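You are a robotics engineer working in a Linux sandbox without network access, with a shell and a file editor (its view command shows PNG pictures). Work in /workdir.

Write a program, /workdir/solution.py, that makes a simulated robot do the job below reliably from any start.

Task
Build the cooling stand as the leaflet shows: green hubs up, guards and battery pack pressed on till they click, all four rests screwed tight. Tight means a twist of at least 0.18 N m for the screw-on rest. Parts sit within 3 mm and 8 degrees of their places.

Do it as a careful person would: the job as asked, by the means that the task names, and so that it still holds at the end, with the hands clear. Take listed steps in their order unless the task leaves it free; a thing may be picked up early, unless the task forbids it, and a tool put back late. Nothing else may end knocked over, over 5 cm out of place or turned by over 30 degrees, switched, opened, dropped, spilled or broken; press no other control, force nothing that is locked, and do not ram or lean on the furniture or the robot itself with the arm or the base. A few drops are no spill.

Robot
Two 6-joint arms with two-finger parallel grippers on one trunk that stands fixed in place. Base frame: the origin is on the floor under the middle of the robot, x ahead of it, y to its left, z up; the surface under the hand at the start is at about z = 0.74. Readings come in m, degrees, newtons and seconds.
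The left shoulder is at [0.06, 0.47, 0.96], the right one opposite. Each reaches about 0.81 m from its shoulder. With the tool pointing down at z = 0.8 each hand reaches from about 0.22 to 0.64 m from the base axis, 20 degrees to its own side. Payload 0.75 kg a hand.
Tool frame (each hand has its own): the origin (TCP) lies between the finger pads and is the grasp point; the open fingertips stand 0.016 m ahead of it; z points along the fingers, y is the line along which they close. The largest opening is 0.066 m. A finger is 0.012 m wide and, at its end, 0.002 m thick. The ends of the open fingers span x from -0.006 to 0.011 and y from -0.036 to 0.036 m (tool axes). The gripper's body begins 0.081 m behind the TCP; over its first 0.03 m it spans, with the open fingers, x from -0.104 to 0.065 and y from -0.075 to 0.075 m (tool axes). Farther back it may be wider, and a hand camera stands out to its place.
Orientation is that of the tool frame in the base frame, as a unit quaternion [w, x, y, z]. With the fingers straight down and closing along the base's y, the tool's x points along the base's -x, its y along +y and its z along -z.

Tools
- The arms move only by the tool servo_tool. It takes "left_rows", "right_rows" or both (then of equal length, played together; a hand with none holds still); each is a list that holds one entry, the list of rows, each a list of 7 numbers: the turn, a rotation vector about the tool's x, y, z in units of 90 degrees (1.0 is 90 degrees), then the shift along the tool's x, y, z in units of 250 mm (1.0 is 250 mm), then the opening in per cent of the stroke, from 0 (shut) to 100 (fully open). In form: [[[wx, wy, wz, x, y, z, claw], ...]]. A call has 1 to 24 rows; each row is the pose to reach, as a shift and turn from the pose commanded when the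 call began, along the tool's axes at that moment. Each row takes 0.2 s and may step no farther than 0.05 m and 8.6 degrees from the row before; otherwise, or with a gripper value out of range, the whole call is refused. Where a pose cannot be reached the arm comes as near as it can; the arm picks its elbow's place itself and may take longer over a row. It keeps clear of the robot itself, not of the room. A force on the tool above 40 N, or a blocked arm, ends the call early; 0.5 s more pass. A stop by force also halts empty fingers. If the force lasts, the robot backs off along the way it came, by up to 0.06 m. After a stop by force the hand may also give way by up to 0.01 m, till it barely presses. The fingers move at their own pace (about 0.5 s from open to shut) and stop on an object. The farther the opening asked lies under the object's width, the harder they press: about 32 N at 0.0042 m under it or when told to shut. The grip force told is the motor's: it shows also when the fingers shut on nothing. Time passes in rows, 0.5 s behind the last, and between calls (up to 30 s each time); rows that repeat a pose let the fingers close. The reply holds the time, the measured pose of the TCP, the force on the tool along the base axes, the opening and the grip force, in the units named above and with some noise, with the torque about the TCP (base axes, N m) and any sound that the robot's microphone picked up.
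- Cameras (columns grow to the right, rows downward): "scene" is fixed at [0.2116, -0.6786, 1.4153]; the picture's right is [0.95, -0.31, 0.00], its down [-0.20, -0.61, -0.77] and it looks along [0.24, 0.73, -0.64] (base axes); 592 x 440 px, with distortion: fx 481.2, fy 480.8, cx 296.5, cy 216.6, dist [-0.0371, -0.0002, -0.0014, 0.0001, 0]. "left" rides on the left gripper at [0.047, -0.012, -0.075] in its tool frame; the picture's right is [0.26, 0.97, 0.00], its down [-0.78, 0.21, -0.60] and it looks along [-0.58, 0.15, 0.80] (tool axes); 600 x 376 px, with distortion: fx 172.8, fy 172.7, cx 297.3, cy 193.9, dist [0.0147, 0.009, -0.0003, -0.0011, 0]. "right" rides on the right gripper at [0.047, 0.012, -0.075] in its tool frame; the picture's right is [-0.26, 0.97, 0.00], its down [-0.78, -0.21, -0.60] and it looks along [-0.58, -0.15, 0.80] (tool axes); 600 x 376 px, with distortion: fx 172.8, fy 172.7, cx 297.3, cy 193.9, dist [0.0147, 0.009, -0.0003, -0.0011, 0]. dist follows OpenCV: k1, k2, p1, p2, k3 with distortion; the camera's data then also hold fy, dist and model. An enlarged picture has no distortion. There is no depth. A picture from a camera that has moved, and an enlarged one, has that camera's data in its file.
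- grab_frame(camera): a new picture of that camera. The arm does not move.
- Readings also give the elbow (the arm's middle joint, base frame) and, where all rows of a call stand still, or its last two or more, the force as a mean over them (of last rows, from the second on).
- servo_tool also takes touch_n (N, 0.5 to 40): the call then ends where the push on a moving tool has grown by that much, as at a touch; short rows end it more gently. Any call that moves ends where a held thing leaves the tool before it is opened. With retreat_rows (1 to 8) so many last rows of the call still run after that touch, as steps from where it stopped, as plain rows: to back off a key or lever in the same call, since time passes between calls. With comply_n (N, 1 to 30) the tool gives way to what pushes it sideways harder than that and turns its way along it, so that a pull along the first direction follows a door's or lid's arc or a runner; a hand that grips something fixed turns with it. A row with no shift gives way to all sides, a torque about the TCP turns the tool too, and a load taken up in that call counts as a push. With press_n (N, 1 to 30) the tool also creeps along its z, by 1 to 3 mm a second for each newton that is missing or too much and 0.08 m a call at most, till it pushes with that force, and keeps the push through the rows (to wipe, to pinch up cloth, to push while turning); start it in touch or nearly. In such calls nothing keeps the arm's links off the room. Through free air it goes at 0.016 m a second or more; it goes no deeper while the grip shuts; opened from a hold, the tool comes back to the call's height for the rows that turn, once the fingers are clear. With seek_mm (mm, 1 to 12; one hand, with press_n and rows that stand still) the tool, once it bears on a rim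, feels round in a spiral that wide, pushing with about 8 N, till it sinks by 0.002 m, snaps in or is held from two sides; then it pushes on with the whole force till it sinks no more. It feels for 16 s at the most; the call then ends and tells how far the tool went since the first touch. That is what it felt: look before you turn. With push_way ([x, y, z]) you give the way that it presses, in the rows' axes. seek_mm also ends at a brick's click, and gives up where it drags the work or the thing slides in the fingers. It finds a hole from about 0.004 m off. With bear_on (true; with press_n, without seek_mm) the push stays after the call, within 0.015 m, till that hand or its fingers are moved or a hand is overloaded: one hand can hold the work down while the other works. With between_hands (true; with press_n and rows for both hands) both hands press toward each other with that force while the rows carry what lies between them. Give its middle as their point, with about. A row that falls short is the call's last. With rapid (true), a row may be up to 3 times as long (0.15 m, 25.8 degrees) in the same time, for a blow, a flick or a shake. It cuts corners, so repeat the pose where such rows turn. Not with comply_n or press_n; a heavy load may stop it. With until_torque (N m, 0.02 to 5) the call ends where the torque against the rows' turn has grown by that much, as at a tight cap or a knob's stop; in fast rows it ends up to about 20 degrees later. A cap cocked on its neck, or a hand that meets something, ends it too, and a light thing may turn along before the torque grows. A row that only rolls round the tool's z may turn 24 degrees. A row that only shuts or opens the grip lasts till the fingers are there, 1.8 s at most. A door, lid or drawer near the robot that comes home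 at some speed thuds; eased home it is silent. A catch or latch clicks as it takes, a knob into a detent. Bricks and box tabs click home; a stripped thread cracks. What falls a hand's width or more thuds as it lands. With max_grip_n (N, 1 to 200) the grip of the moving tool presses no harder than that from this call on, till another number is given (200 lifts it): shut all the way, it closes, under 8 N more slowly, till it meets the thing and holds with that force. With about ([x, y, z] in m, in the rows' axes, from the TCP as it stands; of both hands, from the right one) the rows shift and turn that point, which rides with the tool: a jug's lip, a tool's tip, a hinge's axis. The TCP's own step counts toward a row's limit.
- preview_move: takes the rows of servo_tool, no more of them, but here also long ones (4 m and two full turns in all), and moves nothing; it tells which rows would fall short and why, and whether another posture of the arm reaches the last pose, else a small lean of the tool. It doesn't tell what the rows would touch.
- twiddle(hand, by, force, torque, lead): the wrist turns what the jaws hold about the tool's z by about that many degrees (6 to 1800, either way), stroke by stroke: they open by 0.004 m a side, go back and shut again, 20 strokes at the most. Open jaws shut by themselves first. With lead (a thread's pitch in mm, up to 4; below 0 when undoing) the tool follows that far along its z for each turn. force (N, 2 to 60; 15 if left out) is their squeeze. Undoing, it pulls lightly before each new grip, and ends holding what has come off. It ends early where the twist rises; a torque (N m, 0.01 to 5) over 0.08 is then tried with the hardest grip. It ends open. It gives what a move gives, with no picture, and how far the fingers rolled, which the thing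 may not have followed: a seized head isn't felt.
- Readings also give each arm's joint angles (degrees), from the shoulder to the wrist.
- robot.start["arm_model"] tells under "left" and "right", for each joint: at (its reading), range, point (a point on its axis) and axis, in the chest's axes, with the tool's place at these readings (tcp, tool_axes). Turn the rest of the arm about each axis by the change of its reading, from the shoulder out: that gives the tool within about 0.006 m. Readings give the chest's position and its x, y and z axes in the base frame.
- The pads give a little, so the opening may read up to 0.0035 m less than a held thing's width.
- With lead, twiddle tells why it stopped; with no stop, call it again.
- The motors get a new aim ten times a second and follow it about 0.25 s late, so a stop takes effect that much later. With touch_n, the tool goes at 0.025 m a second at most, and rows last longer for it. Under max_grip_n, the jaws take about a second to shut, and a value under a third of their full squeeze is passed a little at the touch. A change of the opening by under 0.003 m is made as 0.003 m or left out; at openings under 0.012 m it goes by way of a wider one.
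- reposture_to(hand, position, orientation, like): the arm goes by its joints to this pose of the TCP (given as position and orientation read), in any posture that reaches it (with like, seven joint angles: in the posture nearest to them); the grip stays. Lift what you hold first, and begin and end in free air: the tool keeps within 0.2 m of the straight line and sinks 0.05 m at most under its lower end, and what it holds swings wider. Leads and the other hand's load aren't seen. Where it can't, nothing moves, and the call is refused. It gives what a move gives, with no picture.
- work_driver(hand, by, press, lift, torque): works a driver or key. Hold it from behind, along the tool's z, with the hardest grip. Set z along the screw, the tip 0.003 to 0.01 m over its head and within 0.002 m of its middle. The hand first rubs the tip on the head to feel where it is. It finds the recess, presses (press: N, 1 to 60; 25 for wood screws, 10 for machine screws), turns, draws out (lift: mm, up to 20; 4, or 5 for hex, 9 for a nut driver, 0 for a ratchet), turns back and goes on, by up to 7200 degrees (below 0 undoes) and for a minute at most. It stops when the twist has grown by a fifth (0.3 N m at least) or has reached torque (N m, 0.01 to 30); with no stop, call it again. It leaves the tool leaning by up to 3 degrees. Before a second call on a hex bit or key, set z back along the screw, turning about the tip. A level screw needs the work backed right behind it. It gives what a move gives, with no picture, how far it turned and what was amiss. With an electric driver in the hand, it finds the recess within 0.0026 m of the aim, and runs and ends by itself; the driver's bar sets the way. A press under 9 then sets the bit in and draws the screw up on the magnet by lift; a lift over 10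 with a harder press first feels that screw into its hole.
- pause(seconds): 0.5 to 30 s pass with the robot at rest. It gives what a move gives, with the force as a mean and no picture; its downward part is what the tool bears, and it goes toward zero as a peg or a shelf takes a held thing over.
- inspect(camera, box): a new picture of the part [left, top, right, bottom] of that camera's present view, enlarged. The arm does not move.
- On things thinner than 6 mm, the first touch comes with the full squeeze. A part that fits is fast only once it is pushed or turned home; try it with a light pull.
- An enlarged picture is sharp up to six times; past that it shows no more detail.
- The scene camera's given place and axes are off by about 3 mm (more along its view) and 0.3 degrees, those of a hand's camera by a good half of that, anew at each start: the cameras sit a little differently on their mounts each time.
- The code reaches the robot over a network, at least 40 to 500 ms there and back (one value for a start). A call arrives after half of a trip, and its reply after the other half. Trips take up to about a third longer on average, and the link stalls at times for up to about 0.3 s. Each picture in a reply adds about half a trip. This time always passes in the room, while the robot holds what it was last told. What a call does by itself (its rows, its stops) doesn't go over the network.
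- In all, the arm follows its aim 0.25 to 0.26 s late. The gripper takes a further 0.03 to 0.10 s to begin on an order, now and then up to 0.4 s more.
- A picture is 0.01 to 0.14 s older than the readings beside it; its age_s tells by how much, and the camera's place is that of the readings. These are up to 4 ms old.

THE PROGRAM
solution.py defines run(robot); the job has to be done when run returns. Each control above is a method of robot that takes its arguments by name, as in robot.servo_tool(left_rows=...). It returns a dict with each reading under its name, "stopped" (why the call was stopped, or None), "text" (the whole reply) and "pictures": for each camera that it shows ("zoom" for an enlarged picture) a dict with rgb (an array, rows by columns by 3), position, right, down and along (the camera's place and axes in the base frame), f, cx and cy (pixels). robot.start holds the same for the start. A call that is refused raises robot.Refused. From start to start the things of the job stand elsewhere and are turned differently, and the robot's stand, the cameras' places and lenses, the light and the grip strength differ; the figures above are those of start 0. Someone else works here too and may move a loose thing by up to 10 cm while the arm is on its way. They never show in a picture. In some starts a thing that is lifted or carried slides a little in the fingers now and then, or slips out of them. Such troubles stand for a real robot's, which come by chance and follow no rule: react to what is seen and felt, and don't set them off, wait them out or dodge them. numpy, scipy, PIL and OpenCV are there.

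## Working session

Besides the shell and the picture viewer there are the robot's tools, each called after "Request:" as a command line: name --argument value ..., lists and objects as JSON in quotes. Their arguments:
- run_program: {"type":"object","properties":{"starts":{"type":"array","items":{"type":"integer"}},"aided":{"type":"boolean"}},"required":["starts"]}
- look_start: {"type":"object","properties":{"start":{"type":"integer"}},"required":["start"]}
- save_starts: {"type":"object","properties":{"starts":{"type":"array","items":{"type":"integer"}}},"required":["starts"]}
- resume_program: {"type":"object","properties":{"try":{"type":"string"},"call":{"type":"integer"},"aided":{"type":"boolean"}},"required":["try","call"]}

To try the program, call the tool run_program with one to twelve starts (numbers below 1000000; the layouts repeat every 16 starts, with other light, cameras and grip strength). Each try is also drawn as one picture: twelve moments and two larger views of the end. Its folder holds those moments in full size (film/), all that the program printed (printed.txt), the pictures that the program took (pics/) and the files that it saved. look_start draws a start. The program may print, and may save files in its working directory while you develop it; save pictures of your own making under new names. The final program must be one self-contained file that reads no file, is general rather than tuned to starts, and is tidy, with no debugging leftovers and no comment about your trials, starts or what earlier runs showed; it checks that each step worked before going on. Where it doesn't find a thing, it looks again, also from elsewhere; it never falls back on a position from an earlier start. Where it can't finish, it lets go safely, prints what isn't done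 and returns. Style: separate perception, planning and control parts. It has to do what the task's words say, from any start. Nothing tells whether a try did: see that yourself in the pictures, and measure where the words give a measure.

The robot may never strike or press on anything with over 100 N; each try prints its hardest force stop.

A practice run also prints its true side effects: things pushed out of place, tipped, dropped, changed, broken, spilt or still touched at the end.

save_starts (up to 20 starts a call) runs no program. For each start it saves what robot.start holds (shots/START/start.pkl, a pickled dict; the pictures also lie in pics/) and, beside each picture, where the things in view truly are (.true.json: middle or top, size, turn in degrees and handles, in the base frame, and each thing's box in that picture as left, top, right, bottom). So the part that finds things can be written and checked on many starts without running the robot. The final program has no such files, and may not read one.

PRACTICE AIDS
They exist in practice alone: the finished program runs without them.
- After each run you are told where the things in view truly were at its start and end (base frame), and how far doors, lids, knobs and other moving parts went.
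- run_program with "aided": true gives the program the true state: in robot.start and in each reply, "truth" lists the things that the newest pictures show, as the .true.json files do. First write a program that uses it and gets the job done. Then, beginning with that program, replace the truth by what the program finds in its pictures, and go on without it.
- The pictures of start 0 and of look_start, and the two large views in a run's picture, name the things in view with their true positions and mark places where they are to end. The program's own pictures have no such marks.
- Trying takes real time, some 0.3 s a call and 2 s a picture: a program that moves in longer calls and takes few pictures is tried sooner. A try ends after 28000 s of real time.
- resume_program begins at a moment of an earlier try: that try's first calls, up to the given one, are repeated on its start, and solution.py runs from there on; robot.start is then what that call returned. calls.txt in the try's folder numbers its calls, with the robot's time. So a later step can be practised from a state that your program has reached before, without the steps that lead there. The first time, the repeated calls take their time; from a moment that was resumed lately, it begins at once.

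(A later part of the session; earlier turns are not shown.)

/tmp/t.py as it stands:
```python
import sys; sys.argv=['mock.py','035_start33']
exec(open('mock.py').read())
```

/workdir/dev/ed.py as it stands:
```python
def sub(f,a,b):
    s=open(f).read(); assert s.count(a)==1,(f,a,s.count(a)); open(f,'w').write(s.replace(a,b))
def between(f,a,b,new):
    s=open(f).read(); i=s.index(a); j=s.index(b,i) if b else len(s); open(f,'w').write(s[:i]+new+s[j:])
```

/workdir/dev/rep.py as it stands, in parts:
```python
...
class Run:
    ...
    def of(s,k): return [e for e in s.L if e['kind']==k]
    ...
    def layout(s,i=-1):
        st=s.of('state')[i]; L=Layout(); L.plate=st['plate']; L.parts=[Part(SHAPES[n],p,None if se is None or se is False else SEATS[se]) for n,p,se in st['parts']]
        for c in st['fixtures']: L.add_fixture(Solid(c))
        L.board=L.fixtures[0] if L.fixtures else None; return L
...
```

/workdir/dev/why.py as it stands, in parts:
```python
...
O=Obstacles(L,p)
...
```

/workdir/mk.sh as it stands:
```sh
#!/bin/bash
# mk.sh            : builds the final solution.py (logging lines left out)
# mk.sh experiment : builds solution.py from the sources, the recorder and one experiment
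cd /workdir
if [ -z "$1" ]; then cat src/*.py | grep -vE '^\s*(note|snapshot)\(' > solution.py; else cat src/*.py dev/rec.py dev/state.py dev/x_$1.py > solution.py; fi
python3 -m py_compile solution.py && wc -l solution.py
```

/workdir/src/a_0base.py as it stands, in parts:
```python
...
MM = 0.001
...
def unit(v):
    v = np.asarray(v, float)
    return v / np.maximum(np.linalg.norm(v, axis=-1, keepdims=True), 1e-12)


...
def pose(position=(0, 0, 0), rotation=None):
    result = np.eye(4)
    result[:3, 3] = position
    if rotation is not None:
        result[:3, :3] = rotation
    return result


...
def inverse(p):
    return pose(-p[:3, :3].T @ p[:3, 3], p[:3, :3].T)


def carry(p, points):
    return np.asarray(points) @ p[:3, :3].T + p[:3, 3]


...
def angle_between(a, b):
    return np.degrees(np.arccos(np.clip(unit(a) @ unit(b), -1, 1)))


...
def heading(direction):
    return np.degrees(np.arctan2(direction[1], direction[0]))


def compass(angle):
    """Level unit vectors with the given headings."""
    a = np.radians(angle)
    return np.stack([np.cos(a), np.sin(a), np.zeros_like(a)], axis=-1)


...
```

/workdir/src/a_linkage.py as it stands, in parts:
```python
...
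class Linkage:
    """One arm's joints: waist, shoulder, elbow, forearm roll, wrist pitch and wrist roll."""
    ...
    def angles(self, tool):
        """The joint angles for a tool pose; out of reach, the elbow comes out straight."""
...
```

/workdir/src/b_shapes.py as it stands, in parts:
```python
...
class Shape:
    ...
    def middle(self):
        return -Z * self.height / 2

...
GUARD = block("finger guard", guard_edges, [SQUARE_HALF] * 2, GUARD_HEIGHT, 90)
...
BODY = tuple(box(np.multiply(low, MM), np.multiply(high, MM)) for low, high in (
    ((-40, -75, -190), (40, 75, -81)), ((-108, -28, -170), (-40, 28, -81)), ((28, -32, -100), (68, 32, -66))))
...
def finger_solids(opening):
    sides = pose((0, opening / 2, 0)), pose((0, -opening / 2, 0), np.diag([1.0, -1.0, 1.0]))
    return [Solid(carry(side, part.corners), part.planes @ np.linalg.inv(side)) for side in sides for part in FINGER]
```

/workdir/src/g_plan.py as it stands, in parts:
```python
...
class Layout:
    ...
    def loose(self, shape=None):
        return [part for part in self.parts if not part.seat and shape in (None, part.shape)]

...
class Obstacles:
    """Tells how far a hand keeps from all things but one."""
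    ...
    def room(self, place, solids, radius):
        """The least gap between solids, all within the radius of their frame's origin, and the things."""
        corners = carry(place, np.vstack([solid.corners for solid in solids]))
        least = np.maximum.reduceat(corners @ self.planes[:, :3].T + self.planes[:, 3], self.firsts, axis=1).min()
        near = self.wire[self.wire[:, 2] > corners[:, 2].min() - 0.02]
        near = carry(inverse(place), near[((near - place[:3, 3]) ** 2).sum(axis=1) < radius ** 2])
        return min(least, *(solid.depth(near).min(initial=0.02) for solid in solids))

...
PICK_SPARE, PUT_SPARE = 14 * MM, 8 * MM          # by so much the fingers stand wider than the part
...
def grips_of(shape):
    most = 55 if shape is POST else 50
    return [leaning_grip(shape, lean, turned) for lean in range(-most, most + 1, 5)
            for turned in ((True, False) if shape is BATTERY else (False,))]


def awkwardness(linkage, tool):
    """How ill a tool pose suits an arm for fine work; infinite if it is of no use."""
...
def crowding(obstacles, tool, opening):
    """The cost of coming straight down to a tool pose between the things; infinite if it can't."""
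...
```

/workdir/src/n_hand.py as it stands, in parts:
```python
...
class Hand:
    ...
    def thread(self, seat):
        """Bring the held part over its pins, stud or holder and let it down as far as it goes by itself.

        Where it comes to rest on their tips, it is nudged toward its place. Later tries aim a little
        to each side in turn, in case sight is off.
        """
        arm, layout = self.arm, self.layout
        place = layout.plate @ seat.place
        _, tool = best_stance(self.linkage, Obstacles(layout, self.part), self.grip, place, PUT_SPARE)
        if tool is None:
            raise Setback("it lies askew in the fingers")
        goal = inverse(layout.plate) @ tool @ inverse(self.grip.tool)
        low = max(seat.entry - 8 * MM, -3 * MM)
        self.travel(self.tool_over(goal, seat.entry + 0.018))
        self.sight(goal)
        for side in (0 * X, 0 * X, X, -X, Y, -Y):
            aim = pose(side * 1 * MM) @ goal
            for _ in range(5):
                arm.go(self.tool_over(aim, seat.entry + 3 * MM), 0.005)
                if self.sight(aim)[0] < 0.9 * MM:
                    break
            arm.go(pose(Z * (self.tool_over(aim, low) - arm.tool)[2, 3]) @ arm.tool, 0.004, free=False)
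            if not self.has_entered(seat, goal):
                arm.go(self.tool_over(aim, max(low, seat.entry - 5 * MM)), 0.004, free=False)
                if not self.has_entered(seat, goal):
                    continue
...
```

```bash
cd /workdir/dev; python3 - <<'EOF'
from rep import *
for d in sorted(glob.glob('../runs/03[45]_*')):
    r=Run(os.path.basename(d)); k=[]; n=0
    for e in r.L:
        if e['kind']=='call': n=e['n']
        if e['kind']=='plan': p=e; k=[]; n0=n; m=None
        if e['kind']=='miss': prev,m=m,e['err'].mean(0)
        if e['kind']=='probe': k.append('(%.1f,%.1f>%.1f,%.1f d%.1f)'%(*prev[:2],*m[:2],e['below']))
        if e['kind']=='seated' and len(k)>=5: print(d[8:],n0,p['shape'][-6:],p['side'][0],'lean%d'%p['lean'],p['q'].round().astype(int).tolist(),*k[::2],k[-1] if len(k)%2==0 else '')
EOF
```

```text
034_start16 332 y pack l lean9 [-42, 54, 55, -8, 65, 52] (0.5,0.5>0.4,-0.7 d1.0) (0.8,-0.3>2.6,-1.5 d-0.3) (0.5,0.3>0.8,-1.1 d0.8) (-0.4,0.2>-0.2,-0.7 d3.6) 
034_start19 221  guard l lean15 [-48, 56, 50, 12, 65, 128] (0.7,-0.2>1.0,-0.6 d1.8) (0.6,-0.5>3.3,-2.1 d0.4) (-0.3,0.6>3.3,-0.9 d0.3) (0.2,-0.6>0.6,-0.3 d4.0) 
034_start23 178 fan l lean20 [-41, 54, 55, 16, 56, -48] (0.8,-1.8>1.6,-1.0 d1.5) (-0.8,-1.7>0.9,-2.8 d0.5) (-1.8,-0.9>0.2,-0.3 d5.1) 
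034_start24 216 fan r lean35 [51, 59, 51, -35, 51, -111] (1.0,-0.1>3.8,1.0 d-0.2) (0.0,0.6>1.0,0.7 d1.0) (-0.6,-0.3>2.5,1.8 d-0.1) (-0.2,-0.4>-0.5,-0.6 d6.3) 
034_start25 85 filter l lean10 [-37, 57, 51, 7, 65, -40] (0.7,0.4>0.8,-0.8 d1.3) (0.8,-0.1>3.1,-1.7 d-0.3) (-0.4,-0.6>2.6,-2.4 d-0.5) (0.5,0.0>0.5,-0.4 d4.9) 
034_start27 131 filter r lean35 [51, 61, 49, -35, 51, -112] (0.1,0.6>0.8,0.7 d1.5) (0.3,0.7>2.1,2.3 d-0.1) (-0.3,0.1>-0.3,-0.2 d8.3) 
034_start29 137 filter r lean44 [60, 64, 49, -50, 53, -94] (-0.7,0.0>0.6,0.5 d0.9) (-0.1,1.2>1.3,3.9 d-0.3) (-0.2,0.6>1.3,1.1 d0.1) (-1.6,2.0>-0.6,5.0 d-0.4) (-0.3,0.5>1.2,5.0 d-0.4) (0.5,0.0>1.2,0.9 d0.6) (1.2,0.9>-0.5,-0.0 d2.8)
034_start31 226 fan r lean35 [51, 59, 51, -35, 51, -111] (0.4,-0.3>0.5,0.5 d1.7) (-0.1,0.3>0.7,0.7 d1.3) (-0.5,0.3>2.3,2.1 d-0.1) (-0.6,0.6>-0.7,-0.3 d7.1) 
035_start33 224 fan r lean35 [50, 60, 50, -35, 51, -112] (0.3,0.3>0.6,0.5 d1.3) (1.0,2.4>2.3,3.8 d-0.3) (-0.8,-0.3>-0.6,-0.5 d9.4) 
035_start34 295  guard r lean30 [49, 59, 46, -27, 57, -119] (0.4,0.3>1.3,0.8 d1.5) (2.1,1.1>3.5,2.3 d0.3) (-0.4,0.2>0.6,0.3 d3.8) 
035_start38 211 fan r lean35 [51, 59, 51, -35, 52, -111] (0.7,-0.5>1.7,1.1 d-0.1) (0.6,0.4>2.1,2.5 d-0.2) (0.4,0.2>0.7,0.6 d1.3) (-0.9,1.5>-0.6,-0.3 d6.8) 
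035_start38 351 y pack r lean35 [44, 61, 48, 32, 50, -62] (0.3,-0.4>0.5,1.5 d1.4) (0.1,-0.1>0.4,1.3 d1.3) (0.7,-0.5>0.5,1.2 d1.4) (1.1,-0.9>-0.2,0.7 d5.6) 
035_start39 100 filter l lean15 [-40, 58, 48, 11, 62, -44] (0.8,-0.1>0.7,-0.8 d1.7) (-0.2,0.4>1.3,-1.3 d0.3) (0.4,0.0>1.0,-0.9 d1.3) (-0.1,1.4>-0.3,0.2 d5.8) 
035_start40 220 fan r lean35 [51, 59, 51, -35, 51, -111] (0.0,-0.1>0.5,0.4 d1.5) (0.2,0.6>2.2,2.4 d-0.3) (-0.1,-0.8>0.5,0.4 d1.7) (-0.7,0.1>-0.6,0.2 d4.8) 
035_start40 276  guard l lean10 [-37, 53, 54, 7, 66, -40] (0.1,-0.8>1.7,-2.3 d0.2) (0.1,-0.1>0.8,-0.8 d1.1) (-0.5,-0.7>2.4,-2.2 d0.1) (0.3,-0.3>0.2,-0.2 d3.7) 
```

```bash
cd /workdir/dev; python3 - <<'EOF'
from rep import *
import collections
D=collections.defaultdict(list)
for d in sorted(glob.glob('../runs/03[45]_*')):
    r=Run(os.path.basename(d)); m=None; fresh=False
    for e in r.L:
        if e['kind']=='plan': p=e; out=compass(p['q'][0]); lat=np.cross(Z,out)*(1 if p['side']=='left' else -1); k=0
        if e['kind']=='miss': prev,m=m,e['err'].mean(0)
        if e['kind']=='probe':
            if k%2==0:
                ok=e['below']>4.3 or (e['below']>(3.3 if 'rest' in p['shape'] else 2.2) and e['miss']<1.6)
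                D[{'spacer post':'post','screw-on rest':'rest','battery pack':'bat'}.get(p['shape'],'sq')].append((k,ok,prev@out,prev@lat,m@out,m@lat,e['below']))
            k+=1
for s,v in D.items():
    v=np.array(v,float); f=v[:,0]==0
    for ok in (1,0):
        a=v[f&(v[:,1]==ok)]
        if len(a): print(s,'first ok' if ok else 'first fail',len(a),'before',a[:,2:4].mean(0),a[:,2:4].std(0),'after',a[:,4:6].mean(0),a[:,4:6].std(0))
v=np.array(D['sq'],float); v=v[v[:,0]<=2]
for lo,hi in((-3,-.5),(-.5,-.2),(-.2,.1),(.1,.4),(.4,.7),(.7,4)):
    a=v[(v[:,2]>lo)&(v[:,2]<=hi)]; print(lo,hi,len(a),a[:,1].mean().round(2))
EOF
```

```text
sq first ok 179 before [-0.04  0.01] [0.49 0.43] after [0.16 0.08] [0.47 0.18]
sq first fail 21 before [0.53 0.26] [0.88 1.01] after [1.69 0.46] [2.08 1.09]
bat first ok 18 before [-0.25  0.01] [0.38 0.43] after [ 0.18 -0.25] [0.37 0.31]
bat first fail 5 before [0.26 0.34] [0.19 0.45] after [ 1.06 -0.43] [0.27 0.16]
post first ok 85 before [-0.16  0.09] [0.54 0.34] after [0.12 0.14] [0.62 0.23]
post first fail 3 before [1.49 0.22] [1.27 0.32] after [3.51 0.77] [1.29 0.3 ]
rest first ok 83 before [-0.14 -0.03] [0.41 0.4 ] after [0.5  0.11] [0.37 0.15]
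rest first fail 5 before [0.02 0.07] [0.52 0.62] after [1.01 0.12] [0.49 0.39]
-3 -0.5 35 1.0
-0.5 -0.2 44 0.93
-0.2 0.1 36 0.89
0.1 0.4 51 0.88
0.4 0.7 35 0.66
0.7 4 17 0.41
```

```bash
cd /workdir && PYTHONPATH=dev python3 - <<'EOF'
from ed import *
sub('src/n_hand.py','''        Where it comes to rest on their tips, it is nudged toward its place. Later tries aim a little
        to each side in turn, in case sight is off.
''','''        A soft arm strays outward as it sinks, so it aims a little inward. Where the part comes to rest
        on the tips, it is nudged toward its place. Later tries aim to each side, in case sight is off.
''')
sub('src/n_hand.py','''        for side in (0 * X, 0 * X, X, -X, Y, -Y):
            aim = pose(side * 1 * MM) @ goal
''','''        inward = unit((carry(inverse(layout.plate), self.linkage.shoulder) - goal[:3, 3]) * (1, 1, 0))
        for back, aside in ((0.6, 0), (0.6, 0), (1.4, 0), (0.6, 1), (0.6, -1), (-0.4, 0)):
            aim = pose((inward * back + np.cross(Z, inward) * aside) * MM) @ goal
''')
EOF
./mk.sh full; cd dev; python3 /tmp/t.py 2>&1 | tail -1
```

```text
2194 solution.py
done 18 calls 637 robot s 1034.0 cpu 19.292129039764404
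```

Request:
run_program --starts '[52,43,44,45,46,47,48,49,50,51,53,54]'

```text
start 52: the program ran to its end; ended at 1795 s after 1172 calls; force stops 0; side effects: none; picture: runs/036_start52/film.png
truly, at the start (base frame, m): stand plate middle [0.525, 0.15, 0.784], turned -90.0 degrees; dust filter middle [0.38, 0.245, 0.756], turned -90.0 degrees; quiet case fan middle [0.472, 0.557, 0.757], turned 94.0 degrees; dust filter middle [0.392, 0.16, 0.756], turned -73.0 degrees; quiet case fan middle [0.504, 0.355, 0.759], turned 88.0 degrees; dust filter middle [0.367, 0.052, 0.756], turned -149.0 degrees; quiet case fan middle [0.663, 0.531, 0.753], turned -68.0 degrees; spacer post middle [0.516, -0.221, 0.771], turned 31.0 degrees; spacer post middle [0.537, -0.092, 0.771], turned -50.0 degrees; spacer post middle [0.38, -0.213, 0.771], turned -163.0 degrees; spacer post middle [0.567, -0.164, 0.771], turned 29.0 degrees; finger guard middle [0.572, 0.48, 0.756], turned -25.0 degrees; finger guard middle [0.382, 0.36, 0.756], turned 32.0 degrees; finger guard middle [0.374, 0.623, 0.744], turned -146.0 degrees; screw-on rest middle [0.343, -0.029, 0.76], turned 173.0 degrees; screw-on rest middle [0.448, -0.227, 0.76], turned 114.0 degrees
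truly, at the end (base frame, m): stand plate middle [0.519, 0.15, 0.784], turned -89.0 degrees; dust filter middle [0.545, 0.072, 0.772], turned -179.0 degrees; quiet case fan middle [0.543, 0.15, 0.784], turned 1.0 degrees; dust filter middle [0.543, 0.15, 0.772], turned 1.0 degrees; quiet case fan middle [0.542, 0.228, 0.784], turned 91.0 degrees; dust filter middle [0.542, 0.228, 0.772], turned -89.0 degrees; quiet case fan middle [0.545, 0.072, 0.784], turned -89.0 degrees; spacer post middle [0.573, 0.287, 0.787], turned 106.0 degrees; spacer post middle [0.461, 0.285, 0.787], turned -27.0 degrees; spacer post middle [0.578, 0.015, 0.787], turned -1.0 degrees; spacer post middle [0.465, 0.013, 0.787], turned 44.0 degrees; finger guard middle [0.543, 0.15, 0.797], turned 1.0 degrees; finger guard middle [0.544, 0.072, 0.797], turned -179.0 degrees; finger guard middle [0.542, 0.228, 0.797], turned -179.0 degrees; screw-on rest middle [0.577, 0.015, 0.814], turned 124.0 degrees; screw-on rest middle [0.465, 0.013, 0.814], turned 120.0 degrees
spacer post: it is not where it was
The cooling stand is built.

start 43: the program ran to its end; ended at 1828 s after 1013 calls; force stops 0; side effects: none; picture: runs/036_start43/film.png
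truly, at the start (base frame, m): stand plate middle [0.525, 0.05, 0.784], turned -90.0 degrees; dust filter middle [0.385, 0.205, 0.756], turned 126.0 degrees; quiet case fan middle [0.46, 0.363, 0.759], turned 119.0 degrees; dust filter middle [0.367, 0.067, 0.756], turned -179.0 degrees; quiet case fan middle [0.365, 0.301, 0.759], turned 136.0 degrees; dust filter middle [0.38, -0.045, 0.756], turned -90.0 degrees; quiet case fan middle [0.463, 0.459, 0.757], turned -64.0 degrees; spacer post middle [0.407, -0.096, 0.771], turned -88.0 degrees; spacer post middle [0.466, -0.259, 0.771], turned 140.0 degrees; spacer post middle [0.539, -0.132, 0.771], turned 36.0 degrees; spacer post middle [0.451, -0.322, 0.771], turned -109.0 degrees; finger guard middle [0.385, 0.385, 0.756], turned -90.0 degrees; finger guard middle [0.578, 0.46, 0.754], turned 11.0 degrees; finger guard middle [0.577, 0.253, 0.756], turned -144.0 degrees; screw-on rest middle [0.56, -0.345, 0.76], turned -127.0 degrees; screw-on rest middle [0.373, -0.262, 0.76], turned -52.0 degrees
truly, at the end (base frame, m): stand plate middle [0.521, 0.05, 0.784], turned -91.0 degrees; dust filter middle [0.546, 0.128, 0.772], turned 179.0 degrees; quiet case fan middle [0.545, 0.05, 0.784], turned -91.0 degrees; dust filter middle [0.545, 0.05, 0.772], turned -1.0 degrees; quiet case fan middle [0.544, -0.028, 0.784], turned 89.0 degrees; dust filter middle [0.544, -0.028, 0.772], turned -91.0 degrees; quiet case fan middle [0.546, 0.128, 0.784], turned -91.0 degrees; spacer post middle [0.576, -0.086, 0.787], turned -103.0 degrees; spacer post middle [0.578, 0.186, 0.787], turned -161.0 degrees; spacer post middle [0.466, 0.187, 0.787], turned 95.0 degrees; finger guard middle [0.545, 0.05, 0.797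], turned 89.0 degrees; finger guard middle [0.546, 0.128, 0.797], turned -90.0 degrees; finger guard middle [0.544, -0.028, 0.797], turned 180.0 degrees; screw-on rest middle [0.578, 0.185, 0.814], turned -58.0 degrees; screw-on rest middle [0.463, -0.085, 0.814], turned -40.0 degrees; screw-on rest middle [0.466, 0.187, 0.814], turned -21.0 degrees
fan: it is not where it was
The cooling stand is built.

start 44: the program ran to its end; ended at 1872 s after 937 calls; force stops 0; side effects: none; picture: runs/036_start44/film.png
truly, at the start (base frame, m): stand plate middle [0.475, 0.05, 0.784], turned -90.0 degrees; dust filter middle [0.604, 0.331, 0.751], turned -64.0 degrees; quiet case fan middle [0.341, 0.153, 0.759], turned -24.0 degrees; dust filter middle [0.352, 0.06, 0.756], turned -157.0 degrees; quiet case fan middle [0.423, 0.307, 0.759], turned -171.0 degrees; dust filter middle [0.323, -0.215, 0.756], turned 100.0 degrees; quiet case fan middle [0.404, 0.464, 0.756], turned 128.0 degrees; spacer post middle [0.616, -0.234, 0.759], turned 131.0 degrees; spacer post middle [0.421, -0.235, 0.771], turned -114.0 degrees; spacer post middle [0.571, -0.21, 0.771], turned 177.0 degrees; spacer post middle [0.367, -0.278, 0.771], turned 83.0 degrees; finger guard middle [0.388, 0.38, 0.756], turned -71.0 degrees; finger guard middle [0.333, 0.283, 0.756], turned 144.0 degrees; finger guard middle [0.52, 0.459, 0.754], turned 109.0 degrees; screw-on rest middle [0.304, -0.096, 0.76], turned -35.0 degrees; screw-on rest middle [0.504, -0.292, 0.76], turned 12.0 degrees
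truly, at the end (base frame, m): stand plate middle [0.466, 0.047, 0.784], turned -92.0 degrees; dust filter middle [0.49, 0.046, 0.772], turned -92.0 degrees; quiet case fan middle [0.49, 0.046, 0.784], turned -2.0 degrees; dust filter middle [0.492, 0.124, 0.772], turned -92.0 degrees; quiet case fan middle [0.487, -0.032, 0.784], turned -92.0 degrees; dust filter middle [0.487, -0.032, 0.772], turned -92.0 degrees; quiet case fan middle [0.492, 0.124, 0.784], turned 88.0 degrees; spacer post middle [0.415, 0.185, 0.787], turned 172.0 degrees; spacer post middle [0.526, 0.181, 0.787], turned -56.0 degrees; spacer post middle [0.405, -0.087, 0.787], turned -171.0 degrees; spacer post middle [0.517, -0.091, 0.787], turned 96.0 degrees; finger guard middle [0.487, -0.032, 0.797], turned -2.0 degrees; finger guard middle [0.492, 0.124, 0.797], turned 178.0 degrees; finger guard middle [0.49, 0.046, 0.797], turned -2.0 degrees; screw-on rest middle [0.526, 0.181, 0.814], turned -15.0 degrees; screw-on rest middle [0.414, 0.185, 0.814], turned 68.0 degrees
The cooling stand is built.

start 45: the program ran to its end; ended at 1439 s after 901 calls; force stops 0; side effects: none; picture: runs/036_start45/film.png
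truly, at the start (base frame, m): stand plate middle [0.475, 0.1, 0.784], turned -90.0 degrees; dust filter middle [0.324, 0.255, 0.756], turned 132.0 degrees; quiet case fan middle [0.429, 0.527, 0.754], turned -150.0 degrees; dust filter middle [0.337, 0.359, 0.756], turned -118.0 degrees; quiet case fan middle [0.568, 0.434, 0.759], turned 119.0 degrees; dust filter middle [0.378, -0.252, 0.756], turned -170.0 degrees; quiet case fan middle [0.304, 0.121, 0.759], turned -99.0 degrees; spacer post middle [0.55, -0.225, 0.771], turned 29.0 degrees; spacer post middle [0.485, -0.201, 0.771], turned 26.0 degrees; spacer post middle [0.302, -0.235, 0.771], turned -83.0 degrees; spacer post middle [0.484, -0.139, 0.771], turned 11.0 degrees; finger guard middle [0.436, 0.432, 0.756], turned -62.0 degrees; finger guard middle [0.556, 0.518, 0.752], turned -80.0 degrees; finger guard middle [0.54, 0.323, 0.756], turned -35.0 degrees; screw-on rest middle [0.495, -0.255, 0.76], turned -3.0 degrees; screw-on rest middle [0.302, 0.016, 0.76], turned -180.0 degrees
truly, at the end (base frame, m): stand plate middle [0.472, 0.1, 0.784], turned -90.0 degrees; dust filter middle [0.496, 0.1, 0.772], turned 180.0 degrees; quiet case fan middle [0.496, 0.178, 0.784], turned -90.0 degrees; dust filter middle [0.496, 0.178, 0.772], turned -90.0 degrees; quiet case fan middle [0.497, 0.1, 0.784], turned 90.0 degrees; dust filter middle [0.496, 0.022, 0.772], turned 90.0 degrees; quiet case fan middle [0.496, 0.021, 0.784], turned 90.0 degrees; spacer post middle [0.416, -0.036, 0.787], turned 44.0 degrees; spacer post middle [0.528, -0.036, 0.787], turned 40.0 degrees; spacer post middle [0.529, 0.235, 0.787], turned -47.0 degrees; spacer post middle [0.417, 0.236, 0.787], turned 55.0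 degrees; finger guard middle [0.496, 0.022, 0.797], turned 90.0 degrees; finger guard middle [0.497, 0.178, 0.797], turned 180.0 degrees; finger guard middle [0.496, 0.1, 0.797], turned 0.0 degrees; screw-on rest middle [0.416, -0.036, 0.814], turned 6.0 degrees; screw-on rest middle [0.529, 0.236, 0.814], turned -153.0 degrees
The cooling stand is built.

start 46: the program ran to its end; ended at 1562 s after 1046 calls; force stops 0; side effects: none; picture: runs/036_start46/film.png
truly, at the start (base frame, m): stand plate middle [0.525, 0.05, 0.784], turned -90.0 degrees; dust filter middle [0.355, 0.134, 0.756], turned 176.0 degrees; quiet case fan middle [0.451, 0.459, 0.757], turned -86.0 degrees; dust filter middle [0.38, 0.05, 0.756], turned -90.0 degrees; quiet case fan middle [0.363, 0.461, 0.757], turned -34.0 degrees; dust filter middle [0.38, -0.045, 0.756], turned -90.0 degrees; quiet case fan middle [0.665, 0.33, 0.753], turned -46.0 degrees; spacer post middle [0.376, -0.232, 0.771], turned 112.0 degrees; spacer post middle [0.355, -0.295, 0.771], turned -65.0 degrees; spacer post middle [0.479, -0.154, 0.771], turned 38.0 degrees; spacer post middle [0.62, -0.319, 0.771], turned 74.0 degrees; finger guard middle [0.473, 0.366, 0.756], turned -41.0 degrees; finger guard middle [0.659, 0.409, 0.751], turned -19.0 degrees; finger guard middle [0.557, 0.344, 0.756], turned 43.0 degrees; screw-on rest middle [0.49, -0.266, 0.76], turned -48.0 degrees; screw-on rest middle [0.417, -0.299, 0.76], turned 37.0 degrees
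truly, at the end (base frame, m): stand plate middle [0.52, 0.047, 0.784], turned -90.0 degrees; dust filter middle [0.545, 0.047, 0.772], turned 0.0 degrees; quiet case fan middle [0.544, 0.047, 0.784], turned 180.0 degrees; dust filter middle [0.545, 0.125, 0.772], turned 0.0 degrees; quiet case fan middle [0.545, 0.125, 0.784], turned -90.0 degrees; dust filter middle [0.544, -0.03, 0.772], turned -90.0 degrees; quiet case fan middle [0.544, -0.031, 0.784], turned 0.0 degrees; spacer post middle [0.465, 0.184, 0.787], turned 171.0 degrees; spacer post middle [0.577, 0.183, 0.787], turned -6.0 degrees; spacer post middle [0.464, -0.088, 0.787], turned 48.0 degrees; spacer post middle [0.575, -0.089, 0.787], turned 88.0 degrees; finger guard middle [0.545, 0.125, 0.797], turned 0.0 degrees; finger guard middle [0.544, 0.047, 0.797], turned 0.0 degrees; finger guard middle [0.544, -0.031, 0.797], turned 0.0 degrees; screw-on rest middle [0.464, -0.088, 0.814], turned -36.0 degrees; screw-on rest middle [0.577, 0.183, 0.814], turned 90.0 degrees
The cooling stand is built.

start 47: the program ran to its end; ended at 1579 s after 1000 calls; force stops 0; side effects: none; picture: runs/036_start47/film.png
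truly, at the start (base frame, m): stand plate middle [0.525, 0.05, 0.784], turned -90.0 degrees; dust filter middle [0.479, 0.248, 0.756], turned 173.0 degrees; quiet case fan middle [0.367, 0.24, 0.759], turned -63.0 degrees; dust filter middle [0.4, 0.055, 0.756], turned 129.0 degrees; quiet case fan middle [0.4, 0.484, 0.747], turned -3.0 degrees; dust filter middle [0.682, -0.223, 0.744], turned 107.0 degrees; quiet case fan middle [0.647, 0.301, 0.755], turned -97.0 degrees; spacer post middle [0.342, -0.117, 0.771], turned 171.0 degrees; spacer post middle [0.396, -0.243, 0.771], turned -152.0 degrees; spacer post middle [0.512, -0.229, 0.771], turned -179.0 degrees; spacer post middle [0.582, -0.262, 0.771], turned 145.0 degrees; finger guard middle [0.385, 0.385, 0.756], turned -90.0 degrees; finger guard middle [0.454, 0.356, 0.756], turned 1.0 degrees; finger guard middle [0.547, 0.433, 0.756], turned -12.0 degrees; screw-on rest middle [0.362, -0.174, 0.76], turned -36.0 degrees; screw-on rest middle [0.495, -0.279, 0.76], turned 159.0 degrees
truly, at the end (base frame, m): stand plate middle [0.521, 0.05, 0.784], turned -89.0 degrees; dust filter middle [0.545, 0.051, 0.772], turned 1.0 degrees; quiet case fan middle [0.544, 0.128, 0.784], turned 1.0 degrees; dust filter middle [0.544, 0.128, 0.772], turned -179.0 degrees; quiet case fan middle [0.546, 0.051, 0.784], turned 91.0 degrees; dust filter middle [0.547, -0.027, 0.772], turned -179.0 degrees; quiet case fan middle [0.547, -0.027, 0.784], turned -89.0 degrees; spacer post middle [0.574, 0.187, 0.787], turned -103.0 degrees; spacer post middle [0.469, -0.087, 0.787], turned -137.0 degrees; spacer post middle [0.58, -0.085, 0.787], turned -164.0 degrees; spacer post middle [0.462, 0.185, 0.787],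 turned -138.0 degrees; finger guard middle [0.545, 0.051, 0.797], turned 91.0 degrees; finger guard middle [0.547, -0.027, 0.797], turned -89.0 degrees; finger guard middle [0.543, 0.129, 0.797], turned 2.0 degrees; screw-on rest middle [0.581, -0.085, 0.814], turned -60.0 degrees; screw-on rest middle [0.469, -0.087, 0.814], turned 171.0 degrees
spacer post: it is not where it was
The cooling stand is built.

start 48: the program ran to its end; ended at 1593 s after 1010 calls; force stops 0; side effects: none; picture: runs/036_start48/film.png
truly, at the start (base frame, m): stand plate middle [0.526, 0.064, 0.784], turned -90.0 degrees; dust filter middle [0.374, 0.165, 0.756], turned -71.0 degrees; quiet case fan middle [0.381, 0.272, 0.759], turned 85.0 degrees; dust filter middle [0.367, -0.005, 0.756], turned 32.0 degrees; quiet case fan middle [0.45, 0.383, 0.759], turned -2.0 degrees; dust filter middle [0.361, -0.248, 0.756], turned 145.0 degrees; quiet case fan middle [0.569, 0.324, 0.759], turned 82.0 degrees; spacer post middle [0.398, 0.098, 0.771], turned 119.0 degrees; spacer post middle [0.378, -0.186, 0.771], turned -129.0 degrees; spacer post middle [0.624, -0.24, 0.771], turned -101.0 degrees; spacer post middle [0.423, -0.117, 0.771], turned 74.0 degrees; finger guard middle [0.372, 0.379, 0.756], turned 138.0 degrees; finger guard middle [0.498, 0.503, 0.744], turned 112.0 degrees; finger guard middle [0.64, 0.437, 0.755], turned -18.0 degrees; screw-on rest middle [0.464, -0.24, 0.76], turned 28.0 degrees; screw-on rest middle [0.56, -0.309, 0.76], turned -27.0 degrees
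truly, at the end (base frame, m): stand plate middle [0.52, 0.062, 0.784], turned -92.0 degrees; dust filter middle [0.545, 0.061, 0.772], turned 178.0 degrees; quiet case fan middle [0.542, -0.016, 0.784], turned -3.0 degrees; dust filter middle [0.548, 0.139, 0.772], turned 87.0 degrees; quiet case fan middle [0.545, 0.061, 0.784], turned 177.0 degrees; dust filter middle [0.542, -0.016, 0.772], turned 177.0 degrees; quiet case fan middle [0.548, 0.139, 0.784], turned 88.0 degrees; spacer post middle [0.582, 0.196, 0.787], turned 131.0 degrees; spacer post middle [0.459, -0.071, 0.787], turned -133.0 degrees; spacer post middle [0.471, 0.201, 0.787], turned -32.0 degrees; spacer post middle [0.571, -0.076, 0.787], turned 74.0 degrees; finger guard middle [0.548, 0.139, 0.797], turned 177.0 degrees; finger guard middle [0.541, -0.017, 0.797], turned 88.0 degrees; finger guard middle [0.544, 0.061, 0.797], turned -2.0 degrees; screw-on rest middle [0.571, -0.076, 0.814], turned 25.0 degrees; screw-on rest middle [0.459, -0.071, 0.814], turned -4.0 degrees
The cooling stand is built.

start 49: the program ran to its end; ended at 1522 s after 979 calls; force stops 0; side effects: none; picture: runs/036_start49/film.png
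truly, at the start (base frame, m): stand plate middle [0.525, 0.05, 0.784], turned -90.0 degrees; dust filter middle [0.578, 0.314, 0.756], turned 148.0 degrees; quiet case fan middle [0.371, 0.346, 0.759], turned -10.0 degrees; dust filter middle [0.38, 0.05, 0.756], turned -90.0 degrees; quiet case fan middle [0.495, 0.279, 0.759], turned -69.0 degrees; dust filter middle [0.38, -0.045, 0.756], turned -90.0 degrees; quiet case fan middle [0.572, 0.454, 0.758], turned -180.0 degrees; spacer post middle [0.676, -0.257, 0.759], turned 96.0 degrees; spacer post middle [0.52, -0.254, 0.771], turned 101.0 degrees; spacer post middle [0.457, -0.193, 0.771], turned 124.0 degrees; spacer post middle [0.381, -0.265, 0.771], turned -28.0 degrees; finger guard middle [0.36, 0.419, 0.756], turned -84.0 degrees; finger guard middle [0.473, 0.365, 0.756], turned -12.0 degrees; finger guard middle [0.353, 0.498, 0.744], turned 21.0 degrees; screw-on rest middle [0.361, -0.124, 0.76], turned -100.0 degrees; screw-on rest middle [0.519, -0.164, 0.76], turned -40.0 degrees
truly, at the end (base frame, m): stand plate middle [0.524, 0.049, 0.784], turned -90.0 degrees; dust filter middle [0.548, 0.127, 0.772], turned -180.0 degrees; quiet case fan middle [0.548, 0.05, 0.784], turned -180.0 degrees; dust filter middle [0.548, -0.029, 0.772], turned -90.0 degrees; quiet case fan middle [0.548, -0.028, 0.784], turned -180.0 degrees; dust filter middle [0.548, 0.05, 0.772], turned -90.0 degrees; quiet case fan middle [0.548, 0.127, 0.784], turned 89.0 degrees; spacer post middle [0.581, -0.086, 0.787], turned 112.0 degrees; spacer post middle [0.467, 0.185, 0.787], turned 161.0 degrees; spacer post middle [0.468, -0.086, 0.787], turned 139.0 degrees; spacer post middle [0.579, 0.186, 0.787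], turned 32.0 degrees; finger guard middle [0.548, -0.029, 0.797], turned -180.0 degrees; finger guard middle [0.548, 0.127, 0.797], turned 0.0 degrees; finger guard middle [0.548, 0.049, 0.797], turned -180.0 degrees; screw-on rest middle [0.467, 0.185, 0.814], turned 67.0 degrees; screw-on rest middle [0.468, -0.087, 0.814], turned -47.0 degrees
The cooling stand is built.

start 50: the program ran to its end; ended at 413 s after 297 calls; force stops 0; side effects: none; picture: runs/036_start50/film.png
truly, at the start (base frame, m): stand plate middle [0.525, 0.05, 0.784], turned -90.0 degrees; dust filter middle [0.374, 0.181, 0.756], turned 84.0 degrees; quiet case fan middle [0.409, 0.329, 0.759], turned 172.0 degrees; dust filter middle [0.364, 0.073, 0.756], turned -170.0 degrees; quiet case fan middle [0.528, 0.473, 0.754], turned 81.0 degrees; dust filter middle [0.403, -0.012, 0.756], turned 108.0 degrees; quiet case fan middle [0.605, 0.281, 0.759], turned 120.0 degrees; spacer post middle [0.467, -0.317, 0.771], turned -63.0 degrees; spacer post middle [0.542, -0.285, 0.771], turned 78.0 degrees; spacer post middle [0.431, -0.14, 0.771], turned -53.0 degrees; spacer post middle [0.65, -0.277, 0.759], turned 174.0 degrees; finger guard middle [0.368, 0.448, 0.756], turned 110.0 degrees; finger guard middle [0.419, 0.257, 0.756], turned 168.0 degrees; finger guard middle [0.718, 0.386, 0.744], turned 4.0 degrees; screw-on rest middle [0.6, -0.273, 0.76], turned 96.0 degrees; screw-on rest middle [0.573, -0.347, 0.76], turned -98.0 degrees
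truly, at the end (base frame, m): stand plate middle [0.525, 0.05, 0.784], turned -90.0 degrees; dust filter middle [0.549, 0.05, 0.772], turned 0.0 degrees; quiet case fan middle [0.549, 0.05, 0.784], turned 0.0 degrees; dust filter middle [0.549, -0.028, 0.772], turned 180.0 degrees; quiet case fan middle [0.549, 0.128, 0.784], turned 0.0 degrees; dust filter middle [0.549, 0.128, 0.772], turned -180.0 degrees; quiet case fan middle [0.55, -0.027, 0.784], turned 90.0 degrees; spacer post middle [0.467, -0.317, 0.771], turned -63.0 degrees; spacer post middle [0.542, -0.285, 0.771], turned 78.0 degrees; spacer post middle [0.431, -0.14, 0.771], turned -53.0 degrees; spacer post middle [0.65, -0.277, 0.759], turned 174.0 degrees; finger guard middle [0.549, 0.05, 0.797], turned -90.0 degrees; finger guard middle [0.549, 0.128, 0.797], turned 180.0 degrees; finger guard middle [0.718, 0.386, 0.744], turned 4.0 degrees; screw-on rest middle [0.6, -0.273, 0.76], turned 96.0 degrees; screw-on rest middle [0.573, -0.347, 0.76], turned -98.0 degrees
finger guard: none can be taken
finger guard: none can be taken
finger guard: none can be taken
finger guard: none can be taken
finger guard: none can be taken
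finger guard: none can be taken
finger guard: none can be taken
finger guard: none can be taken
Stopped: a finger guard could not be fitted
Not done: 1 x finger guard, 1 x battery pack, 4 x spacer post, 4 x screw-on rest

start 51: the program ran to its end; ended at 1385 s after 854 calls; force stops 0; side effects: none; picture: runs/036_start51/film.png
truly, at the start (base frame, m): stand plate middle [0.475, 0.05, 0.784], turned -90.0 degrees; dust filter middle [0.352, 0.159, 0.756], turned -5.0 degrees; quiet case fan middle [0.308, 0.29, 0.759], turned -177.0 degrees; dust filter middle [0.35, 0.059, 0.756], turned -115.0 degrees; quiet case fan middle [0.45, 0.353, 0.759], turned 65.0 degrees; dust filter middle [0.464, -0.22, 0.756], turned -29.0 degrees; quiet case fan middle [0.49, 0.473, 0.755], turned -52.0 degrees; spacer post middle [0.363, -0.012, 0.771], turned -79.0 degrees; spacer post middle [0.289, -0.219, 0.771], turned 175.0 degrees; spacer post middle [0.528, -0.28, 0.771], turned -34.0 degrees; spacer post middle [0.478, -0.29, 0.771], turned 171.0 degrees; finger guard middle [0.366, 0.361, 0.756], turned 16.0 degrees; finger guard middle [0.699, 0.366, 0.744], turned 142.0 degrees; finger guard middle [0.537, 0.382, 0.756], turned -123.0 degrees; screw-on rest middle [0.374, -0.321, 0.76], turned 33.0 degrees; screw-on rest middle [0.431, -0.321, 0.76], turned -140.0 degrees
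truly, at the end (base frame, m): stand plate middle [0.463, 0.046, 0.784], turned -93.0 degrees; dust filter middle [0.487, 0.044, 0.772], turned -3.0 degrees; quiet case fan middle [0.483, -0.033, 0.784], turned -3.0 degrees; dust filter middle [0.491, 0.122, 0.772], turned -93.0 degrees; quiet case fan middle [0.487, 0.045, 0.784], turned 87.0 degrees; dust filter middle [0.482, -0.033, 0.772], turned -3.0 degrees; quiet case fan middle [0.491, 0.122, 0.784], turned -93.0 degrees; spacer post middle [0.526, 0.178, 0.787], turned -53.0 degrees; spacer post middle [0.511, -0.093, 0.787], turned 157.0 degrees; spacer post middle [0.399, -0.087, 0.787], turned -22.0 degrees; spacer post middle [0.414, 0.185, 0.787], turned -148.0 degrees; finger guard middle [0.486, 0.045, 0.797], turned 177.0 degrees; finger guard middle [0.482, -0.033, 0.797], turned 87.0 degrees; finger guard middle [0.491, 0.122, 0.797], turned -93.0 degrees; screw-on rest middle [0.399, -0.087, 0.814], turned 40.0 degrees; screw-on rest middle [0.414, 0.185, 0.814], turned -74.0 degrees
The cooling stand is built.

start 53: the program ran to its end; ended at 1585 s after 1024 calls; force stops 0; side effects: none; picture: runs/036_start53/film.png
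truly, at the start (base frame, m): stand plate middle [0.525, 0.05, 0.784], turned -90.0 degrees; dust filter middle [0.38, 0.145, 0.756], turned -90.0 degrees; quiet case fan middle [0.44, 0.461, 0.757], turned -138.0 degrees; dust filter middle [0.388, -0.035, 0.756], turned -106.0 degrees; quiet case fan middle [0.471, 0.313, 0.759], turned -54.0 degrees; dust filter middle [0.362, -0.153, 0.756], turned -87.0 degrees; quiet case fan middle [0.615, 0.341, 0.759], turned 20.0 degrees; spacer post middle [0.411, -0.267, 0.771], turned 71.0 degrees; spacer post middle [0.396, -0.219, 0.771], turned 67.0 degrees; spacer post middle [0.579, -0.331, 0.771], turned -50.0 degrees; spacer post middle [0.619, -0.147, 0.771], turned 92.0 degrees; finger guard middle [0.536, 0.493, 0.744], turned 167.0 degrees; finger guard middle [0.62, 0.415, 0.756], turned -91.0 degrees; finger guard middle [0.376, 0.225, 0.756], turned -120.0 degrees; screw-on rest middle [0.353, -0.231, 0.76], turned -91.0 degrees; screw-on rest middle [0.568, -0.284, 0.76], turned 73.0 degrees
truly, at the end (base frame, m): stand plate middle [0.521, 0.05, 0.784], turned -91.0 degrees; dust filter middle [0.546, 0.128, 0.772], turned -1.0 degrees; quiet case fan middle [0.546, 0.127, 0.784], turned 179.0 degrees; dust filter middle [0.545, 0.049, 0.772], turned -1.0 degrees; quiet case fan middle [0.545, 0.049, 0.784], turned 179.0 degrees; dust filter middle [0.543, -0.028, 0.772], turned 89.0 degrees; quiet case fan middle [0.543, -0.028, 0.784], turned -91.0 degrees; spacer post middle [0.579, 0.185, 0.787], turned 129.0 degrees; spacer post middle [0.462, -0.084, 0.787], turned 81.0 degrees; spacer post middle [0.574, -0.087, 0.787], turned -39.0 degrees; spacer post middle [0.467, 0.187, 0.787],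 turned 151.0 degrees; finger guard middle [0.545, 0.05, 0.797], turned -1.0 degrees; finger guard middle [0.546, 0.128, 0.797], turned -91.0 degrees; finger guard middle [0.543, -0.028, 0.797], turned 179.0 degrees; screw-on rest middle [0.462, -0.085, 0.814], turned -98.0 degrees; screw-on rest middle [0.58, 0.185, 0.814], turned 141.0 degrees
The cooling stand is built.

start 54: the program ran to its end; ended at 1768 s after 950 calls; force stops 0; side effects: none; picture: runs/036_start54/film.png
truly, at the start (base frame, m): stand plate middle [0.525, 0.05, 0.784], turned -90.0 degrees; dust filter middle [0.371, 0.091, 0.756], turned 106.0 degrees; quiet case fan middle [0.374, 0.203, 0.759], turned -8.0 degrees; dust filter middle [0.365, -0.019, 0.756], turned -22.0 degrees; quiet case fan middle [0.511, 0.273, 0.759], turned -177.0 degrees; dust filter middle [0.381, -0.117, 0.756], turned -74.0 degrees; quiet case fan middle [0.599, 0.39, 0.759], turned 24.0 degrees; spacer post middle [0.626, -0.289, 0.771], turned -98.0 degrees; spacer post middle [0.563, -0.313, 0.771], turned -154.0 degrees; spacer post middle [0.614, -0.132, 0.771], turned -114.0 degrees; spacer post middle [0.47, -0.151, 0.771], turned 136.0 degrees; finger guard middle [0.472, 0.468, 0.752], turned -49.0 degrees; finger guard middle [0.461, 0.36, 0.756], turned -163.0 degrees; finger guard middle [0.616, 0.473, 0.751], turned 12.0 degrees; screw-on rest middle [0.669, -0.24, 0.748], turned -142.0 degrees; screw-on rest middle [0.489, -0.23, 0.76], turned -44.0 degrees
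truly, at the end (base frame, m): stand plate middle [0.52, 0.048, 0.784], turned -92.0 degrees; dust filter middle [0.547, 0.125, 0.772], turned 178.0 degrees; quiet case fan middle [0.544, 0.048, 0.784], turned -92.0 degrees; dust filter middle [0.544, 0.048, 0.772], turned 88.0 degrees; quiet case fan middle [0.547, 0.126, 0.784], turned 178.0 degrees; dust filter middle [0.541, -0.031, 0.772], turned -2.0 degrees; quiet case fan middle [0.541, -0.03, 0.784], turned -92.0 degrees; spacer post middle [0.57, -0.09, 0.787], turned -84.0 degrees; spacer post middle [0.58, 0.182, 0.787], turned -81.0 degrees; spacer post middle [0.469, 0.187, 0.787], turned -57.0 degrees; spacer post middle [0.459, -0.085, 0.787], turned 134.0 degrees; finger guard middle [0.547, 0.125, 0.797], turned -93.0 degrees; finger guard middle [0.541, -0.03, 0.797], turned 88.0 degrees; finger guard middle [0.544, 0.047, 0.797], turned -92.0 degrees; screw-on rest middle [0.469, 0.186, 0.814], turned -75.0 degrees; screw-on rest middle [0.57, -0.09, 0.814], turned -60.0 degrees
The cooling stand is built.
```

```bash
cd /workdir/dev; cat why.py; python3 - <<'EOF'
from rep import *
for run in ('036_start50','035_start34','034_start19'):
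    r=Run(run); L=r.layout(0); lk={s:Linkage(r.start,s) for s in('left','right')}
    p=max(L.loose(GUARD),key=lambda p:p.middle[0]); O=Obstacles(L,p)
    print(run,(p.middle/MM).round(),heading(p.place[:3,0]).round(),'shoulder',lk['left'].shoulder,'leaflet',(L.fixtures[1].corners[[0,4],:2]/MM).round().tolist())
    for g in grips_of(GUARD):
        for s in GUARD.symmetries:
            t=p.place@s@g.tool; q=lk['left'].angles(t)
            if q[2]>22: print('   lean',round(angle_between(t[:3,2],-Z)),'q',q.round().astype(int).tolist(),'awk %.1f'%awkwardness(lk['left'],t),'crowd %.1f'%crowding(O,t,g.width+PICK_SPARE),'body %.0f fingers %.0f'%(O.room(t,BODY,.23)/MM,O.room(t,finger_solids(.064),.11)/MM))
    print([ (e['side'],e['final'],e['q'].round().tolist()) for e in r.of('plan') if np.linalg.norm(e['at']-p.middle/MM)<20])
EOF
```

```text
from rep import *
r=Run(sys.argv[1]); L=r.layout(0); LK={s:Linkage(r.start,s) for s in('right','left')}
print('leaflet',(L.fixtures[1].corners*1000).round().tolist()); print('board',(L.fixtures[0].corners[:4]*1000).round().tolist())
p=min(L.parts,key=lambda p:np.linalg.norm(p.middle[:2]-np.array(eval(sys.argv[2]))))
print(p.shape.name,p.middle*1000,heading(p.place[:3,0]),angle_between(p.place[:3,2],Z)); print([(q.shape.name,(q.middle*1000).round().tolist()) for q in L.parts if q is not p and np.linalg.norm(q.middle-p.middle)<.12])
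O=Obstacles(L,p)
for side,lk in LK.items():
  for g in grips_of(p.shape):
    for s in p.shape.symmetries:
        T=p.place@s@g.tool; a=awkwardness(lk,T)
        if a<np.inf:
            op=min(g.width+PICK_SPARE,WIDEST)
            print(side,'lean %.0f'%angle_between(T[:3,2],-Z),'hd %.0f'%heading(T[:3,2]),'awk %.1f el %.0f'%(a,lk.angles(T)[2]),'fing',[round(O.room(pose(Z*h)@T,finger_solids(round(op,3)),.11)/MM,1) for h in(0,.012,.03,.055)],'body',[round(O.room(pose(Z*h)@T,BODY,.23)/MM,1) for h in(0,.012,.03,.055)])
036_start50 [719. 382. 744.] 4.0 shoulder [0.06 0.47 0.96] leaflet [[699.0, 398.0], [675.0, -113.0]]
   lean 50 q [-12, 55, 77, 95, 12, 74] awk 4.4 crowd inf body -17 fingers -9
   lean 45 q [-11, 55, 74, 56, 13, 114] awk 3.3 crowd inf body -5 fingers -9
   lean 40 q [-11, 56, 69, 31, 19, 139] awk 2.6 crowd inf body -4 fingers -8
   lean 35 q [-10, 57, 64, 19, 26, 151] awk 2.2 crowd inf body 8 fingers -8
   lean 30 q [-10, 59, 57, 12, 35, 158] awk 1.8 crowd inf body 3 fingers -7
   lean 25 q [-10, 62, 48, 8, 45, 162] awk 1.9 crowd inf body -6 fingers -6
   lean 20 q [-9, 67, 37, 5, 56, 164] awk inf crowd inf body -15 fingers -5
   lean 20 q [-9, 70, 31, 5, 60, -15] awk inf crowd inf body -34 fingers -5
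   lean 25 q [-9, 64, 45, 8, 47, -18] awk 2.1 crowd inf body -26 fingers -6
   lean 30 q [-10, 60, 54, 12, 37, -21] awk 1.8 crowd inf body -13 fingers -7
   lean 35 q [-10, 58, 61, 18, 28, -28] awk 2.7 crowd inf body 0 fingers -8
   lean 40 q [-11, 56, 67, 29, 20, -39] awk 3.9 crowd inf body 13 fingers -8
   lean 45 q [-11, 55, 72, 51, 14, -61] awk 5.6 crowd inf body 6 fingers -9
   lean 50 q [-11, 55, 76, 90, 12, -100] awk inf crowd inf body -3 fingers -9
[]
035_start34 [718. 381. 744.] 4.0 shoulder [0.06 0.47 0.96] leaflet [[699.0, 317.0], [669.0, -107.0]]
   lean 50 q [-12, 55, 78, 96, 12, 74] awk 4.5 crowd inf body -17 fingers 2
   lean 45 q [-11, 55, 74, 57, 13, 113] awk 3.3 crowd inf body -5 fingers 2
   lean 40 q [-11, 56, 69, 32, 19, 138] awk 2.6 crowd inf body -4 fingers 2
   lean 35 q [-10, 57, 64, 19, 26, 151] awk 2.2 crowd 0.6 body 8 fingers 2
   lean 30 q [-10, 59, 57, 12, 35, 157] awk 1.8 crowd 0.6 body 20 fingers 2
   lean 25 q [-10, 62, 49, 8, 45, 162] awk 1.8 crowd 0.6 body 19 fingers 2
   lean 20 q [-9, 67, 38, 5, 56, 164] awk inf crowd 0.6 body 12 fingers 2
   lean 20 q [-9, 70, 32, 5, 59, -15] awk inf crowd 0.6 body 9 fingers 2
   lean 25 q [-10, 64, 45, 8, 47, -18] awk 2.0 crowd 0.6 body 16 fingers 2
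   lean 30 q [-10, 60, 55, 12, 37, -22] awk 1.8 crowd 0.6 body 20 fingers 2
   lean 35 q [-10, 58, 62, 18, 28, -28] awk 2.7 crowd 0.6 body 20 fingers 2
   lean 40 q [-11, 56, 68, 29, 20, -39] awk 4.0 crowd 0.6 body 14 fingers 2
   lean 45 q [-11, 55, 73, 52, 14, -62] awk 5.6 crowd 14.3 body 6 fingers 2
   lean 50 q [-12, 55, 76, 90, 12, -101] awk inf crowd inf body -3 fingers 2
[('left', False, [-65.0, 49.0, 74.0, 30.0, 50.0, 97.0])]
034_start19 [703. 358. 744.] 51.0 shoulder [0.06 0.47 0.96] leaflet [[645.0, 299.0], [642.0, -128.0]]
   lean 50 q [-1, 56, 74, -78, 29, -77] awk 4.1 crowd inf body -20 fingers 2
   lean 50 q [-24, 76, 33, 53, 67, 84] awk inf crowd inf body -35 fingers -31
   lean 45 q [-2, 56, 71, -62, 29, -93] awk 3.3 crowd inf body -11 fingers 2
   lean 45 q [-23, 75, 31, 47, 68, 89] awk inf crowd inf body -35 fingers -31
   lean 40 q [-2, 57, 67, -47, 31, -108] awk 2.6 crowd inf body -4 fingers 2
   lean 40 q [-22, 75, 28, 41, 69, 94] awk inf crowd inf body -34 fingers -31
   lean 35 q [-3, 58, 62, -35, 36, -120] awk 2.1 crowd 10.0 body 6 fingers 2
   lean 35 q [-20, 77, 22, 35, 72, 100] awk inf crowd inf body -33 fingers -29
   lean 30 q [-4, 59, 56, -25, 41, -130] awk 1.6 crowd 0.6 body 20 fingers 2
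   lean 25 q [-5, 62, 49, -18, 49, -137] awk 1.6 crowd 0.6 body 18 fingers 2
   lean 20 q [-6, 66, 40, -13, 58, -142] awk inf crowd 0.6 body 14 fingers 2
   lean 15 q [-7, 73, 24, -8, 70, -146] awk inf crowd 2.7 body 8 fingers 2
   lean 20 q [-7, 68, 35, -12, 60, 37] awk inf crowd inf body -8 fingers 2
   lean 25 q [-6, 63, 46, -17, 50, 42] awk 1.9 crowd inf body -0 fingers 2
   lean 30 q [-5, 60, 54, -24, 43, 49] awk 1.9 crowd 32.7 body 7 fingers 2
   lean 35 q [-4, 58, 60, -34, 36, 58] awk 2.9 crowd 0.6 body 14 fingers 2
   lean 40 q [-21, 76, 26, 41, 70, -84] awk inf crowd inf body -35 fingers -30
   lean 40 q [-3, 57, 65, -46, 32, 70] awk 4.2 crowd 0.6 body 16 fingers 2
   lean 45 q [-23, 75, 30, 47, 68, -90] awk inf crowd inf body -35 fingers -31
   lean 45 q [-2, 56, 69, -60, 29, 85] awk 5.8 crowd 0.6 body 14 fingers 2
   lean 50 q [-24, 75, 32, 53, 67, -95] awk inf crowd inf body -36 fingers -32
   lean 50 q [-1, 56, 73, -76, 29, 101] awk 7.7 crowd 0.6 body 9 fingers 2
[('left', True, [-42.0, 64.0, 38.0, -26.0, 60.0, -122.0])]
```

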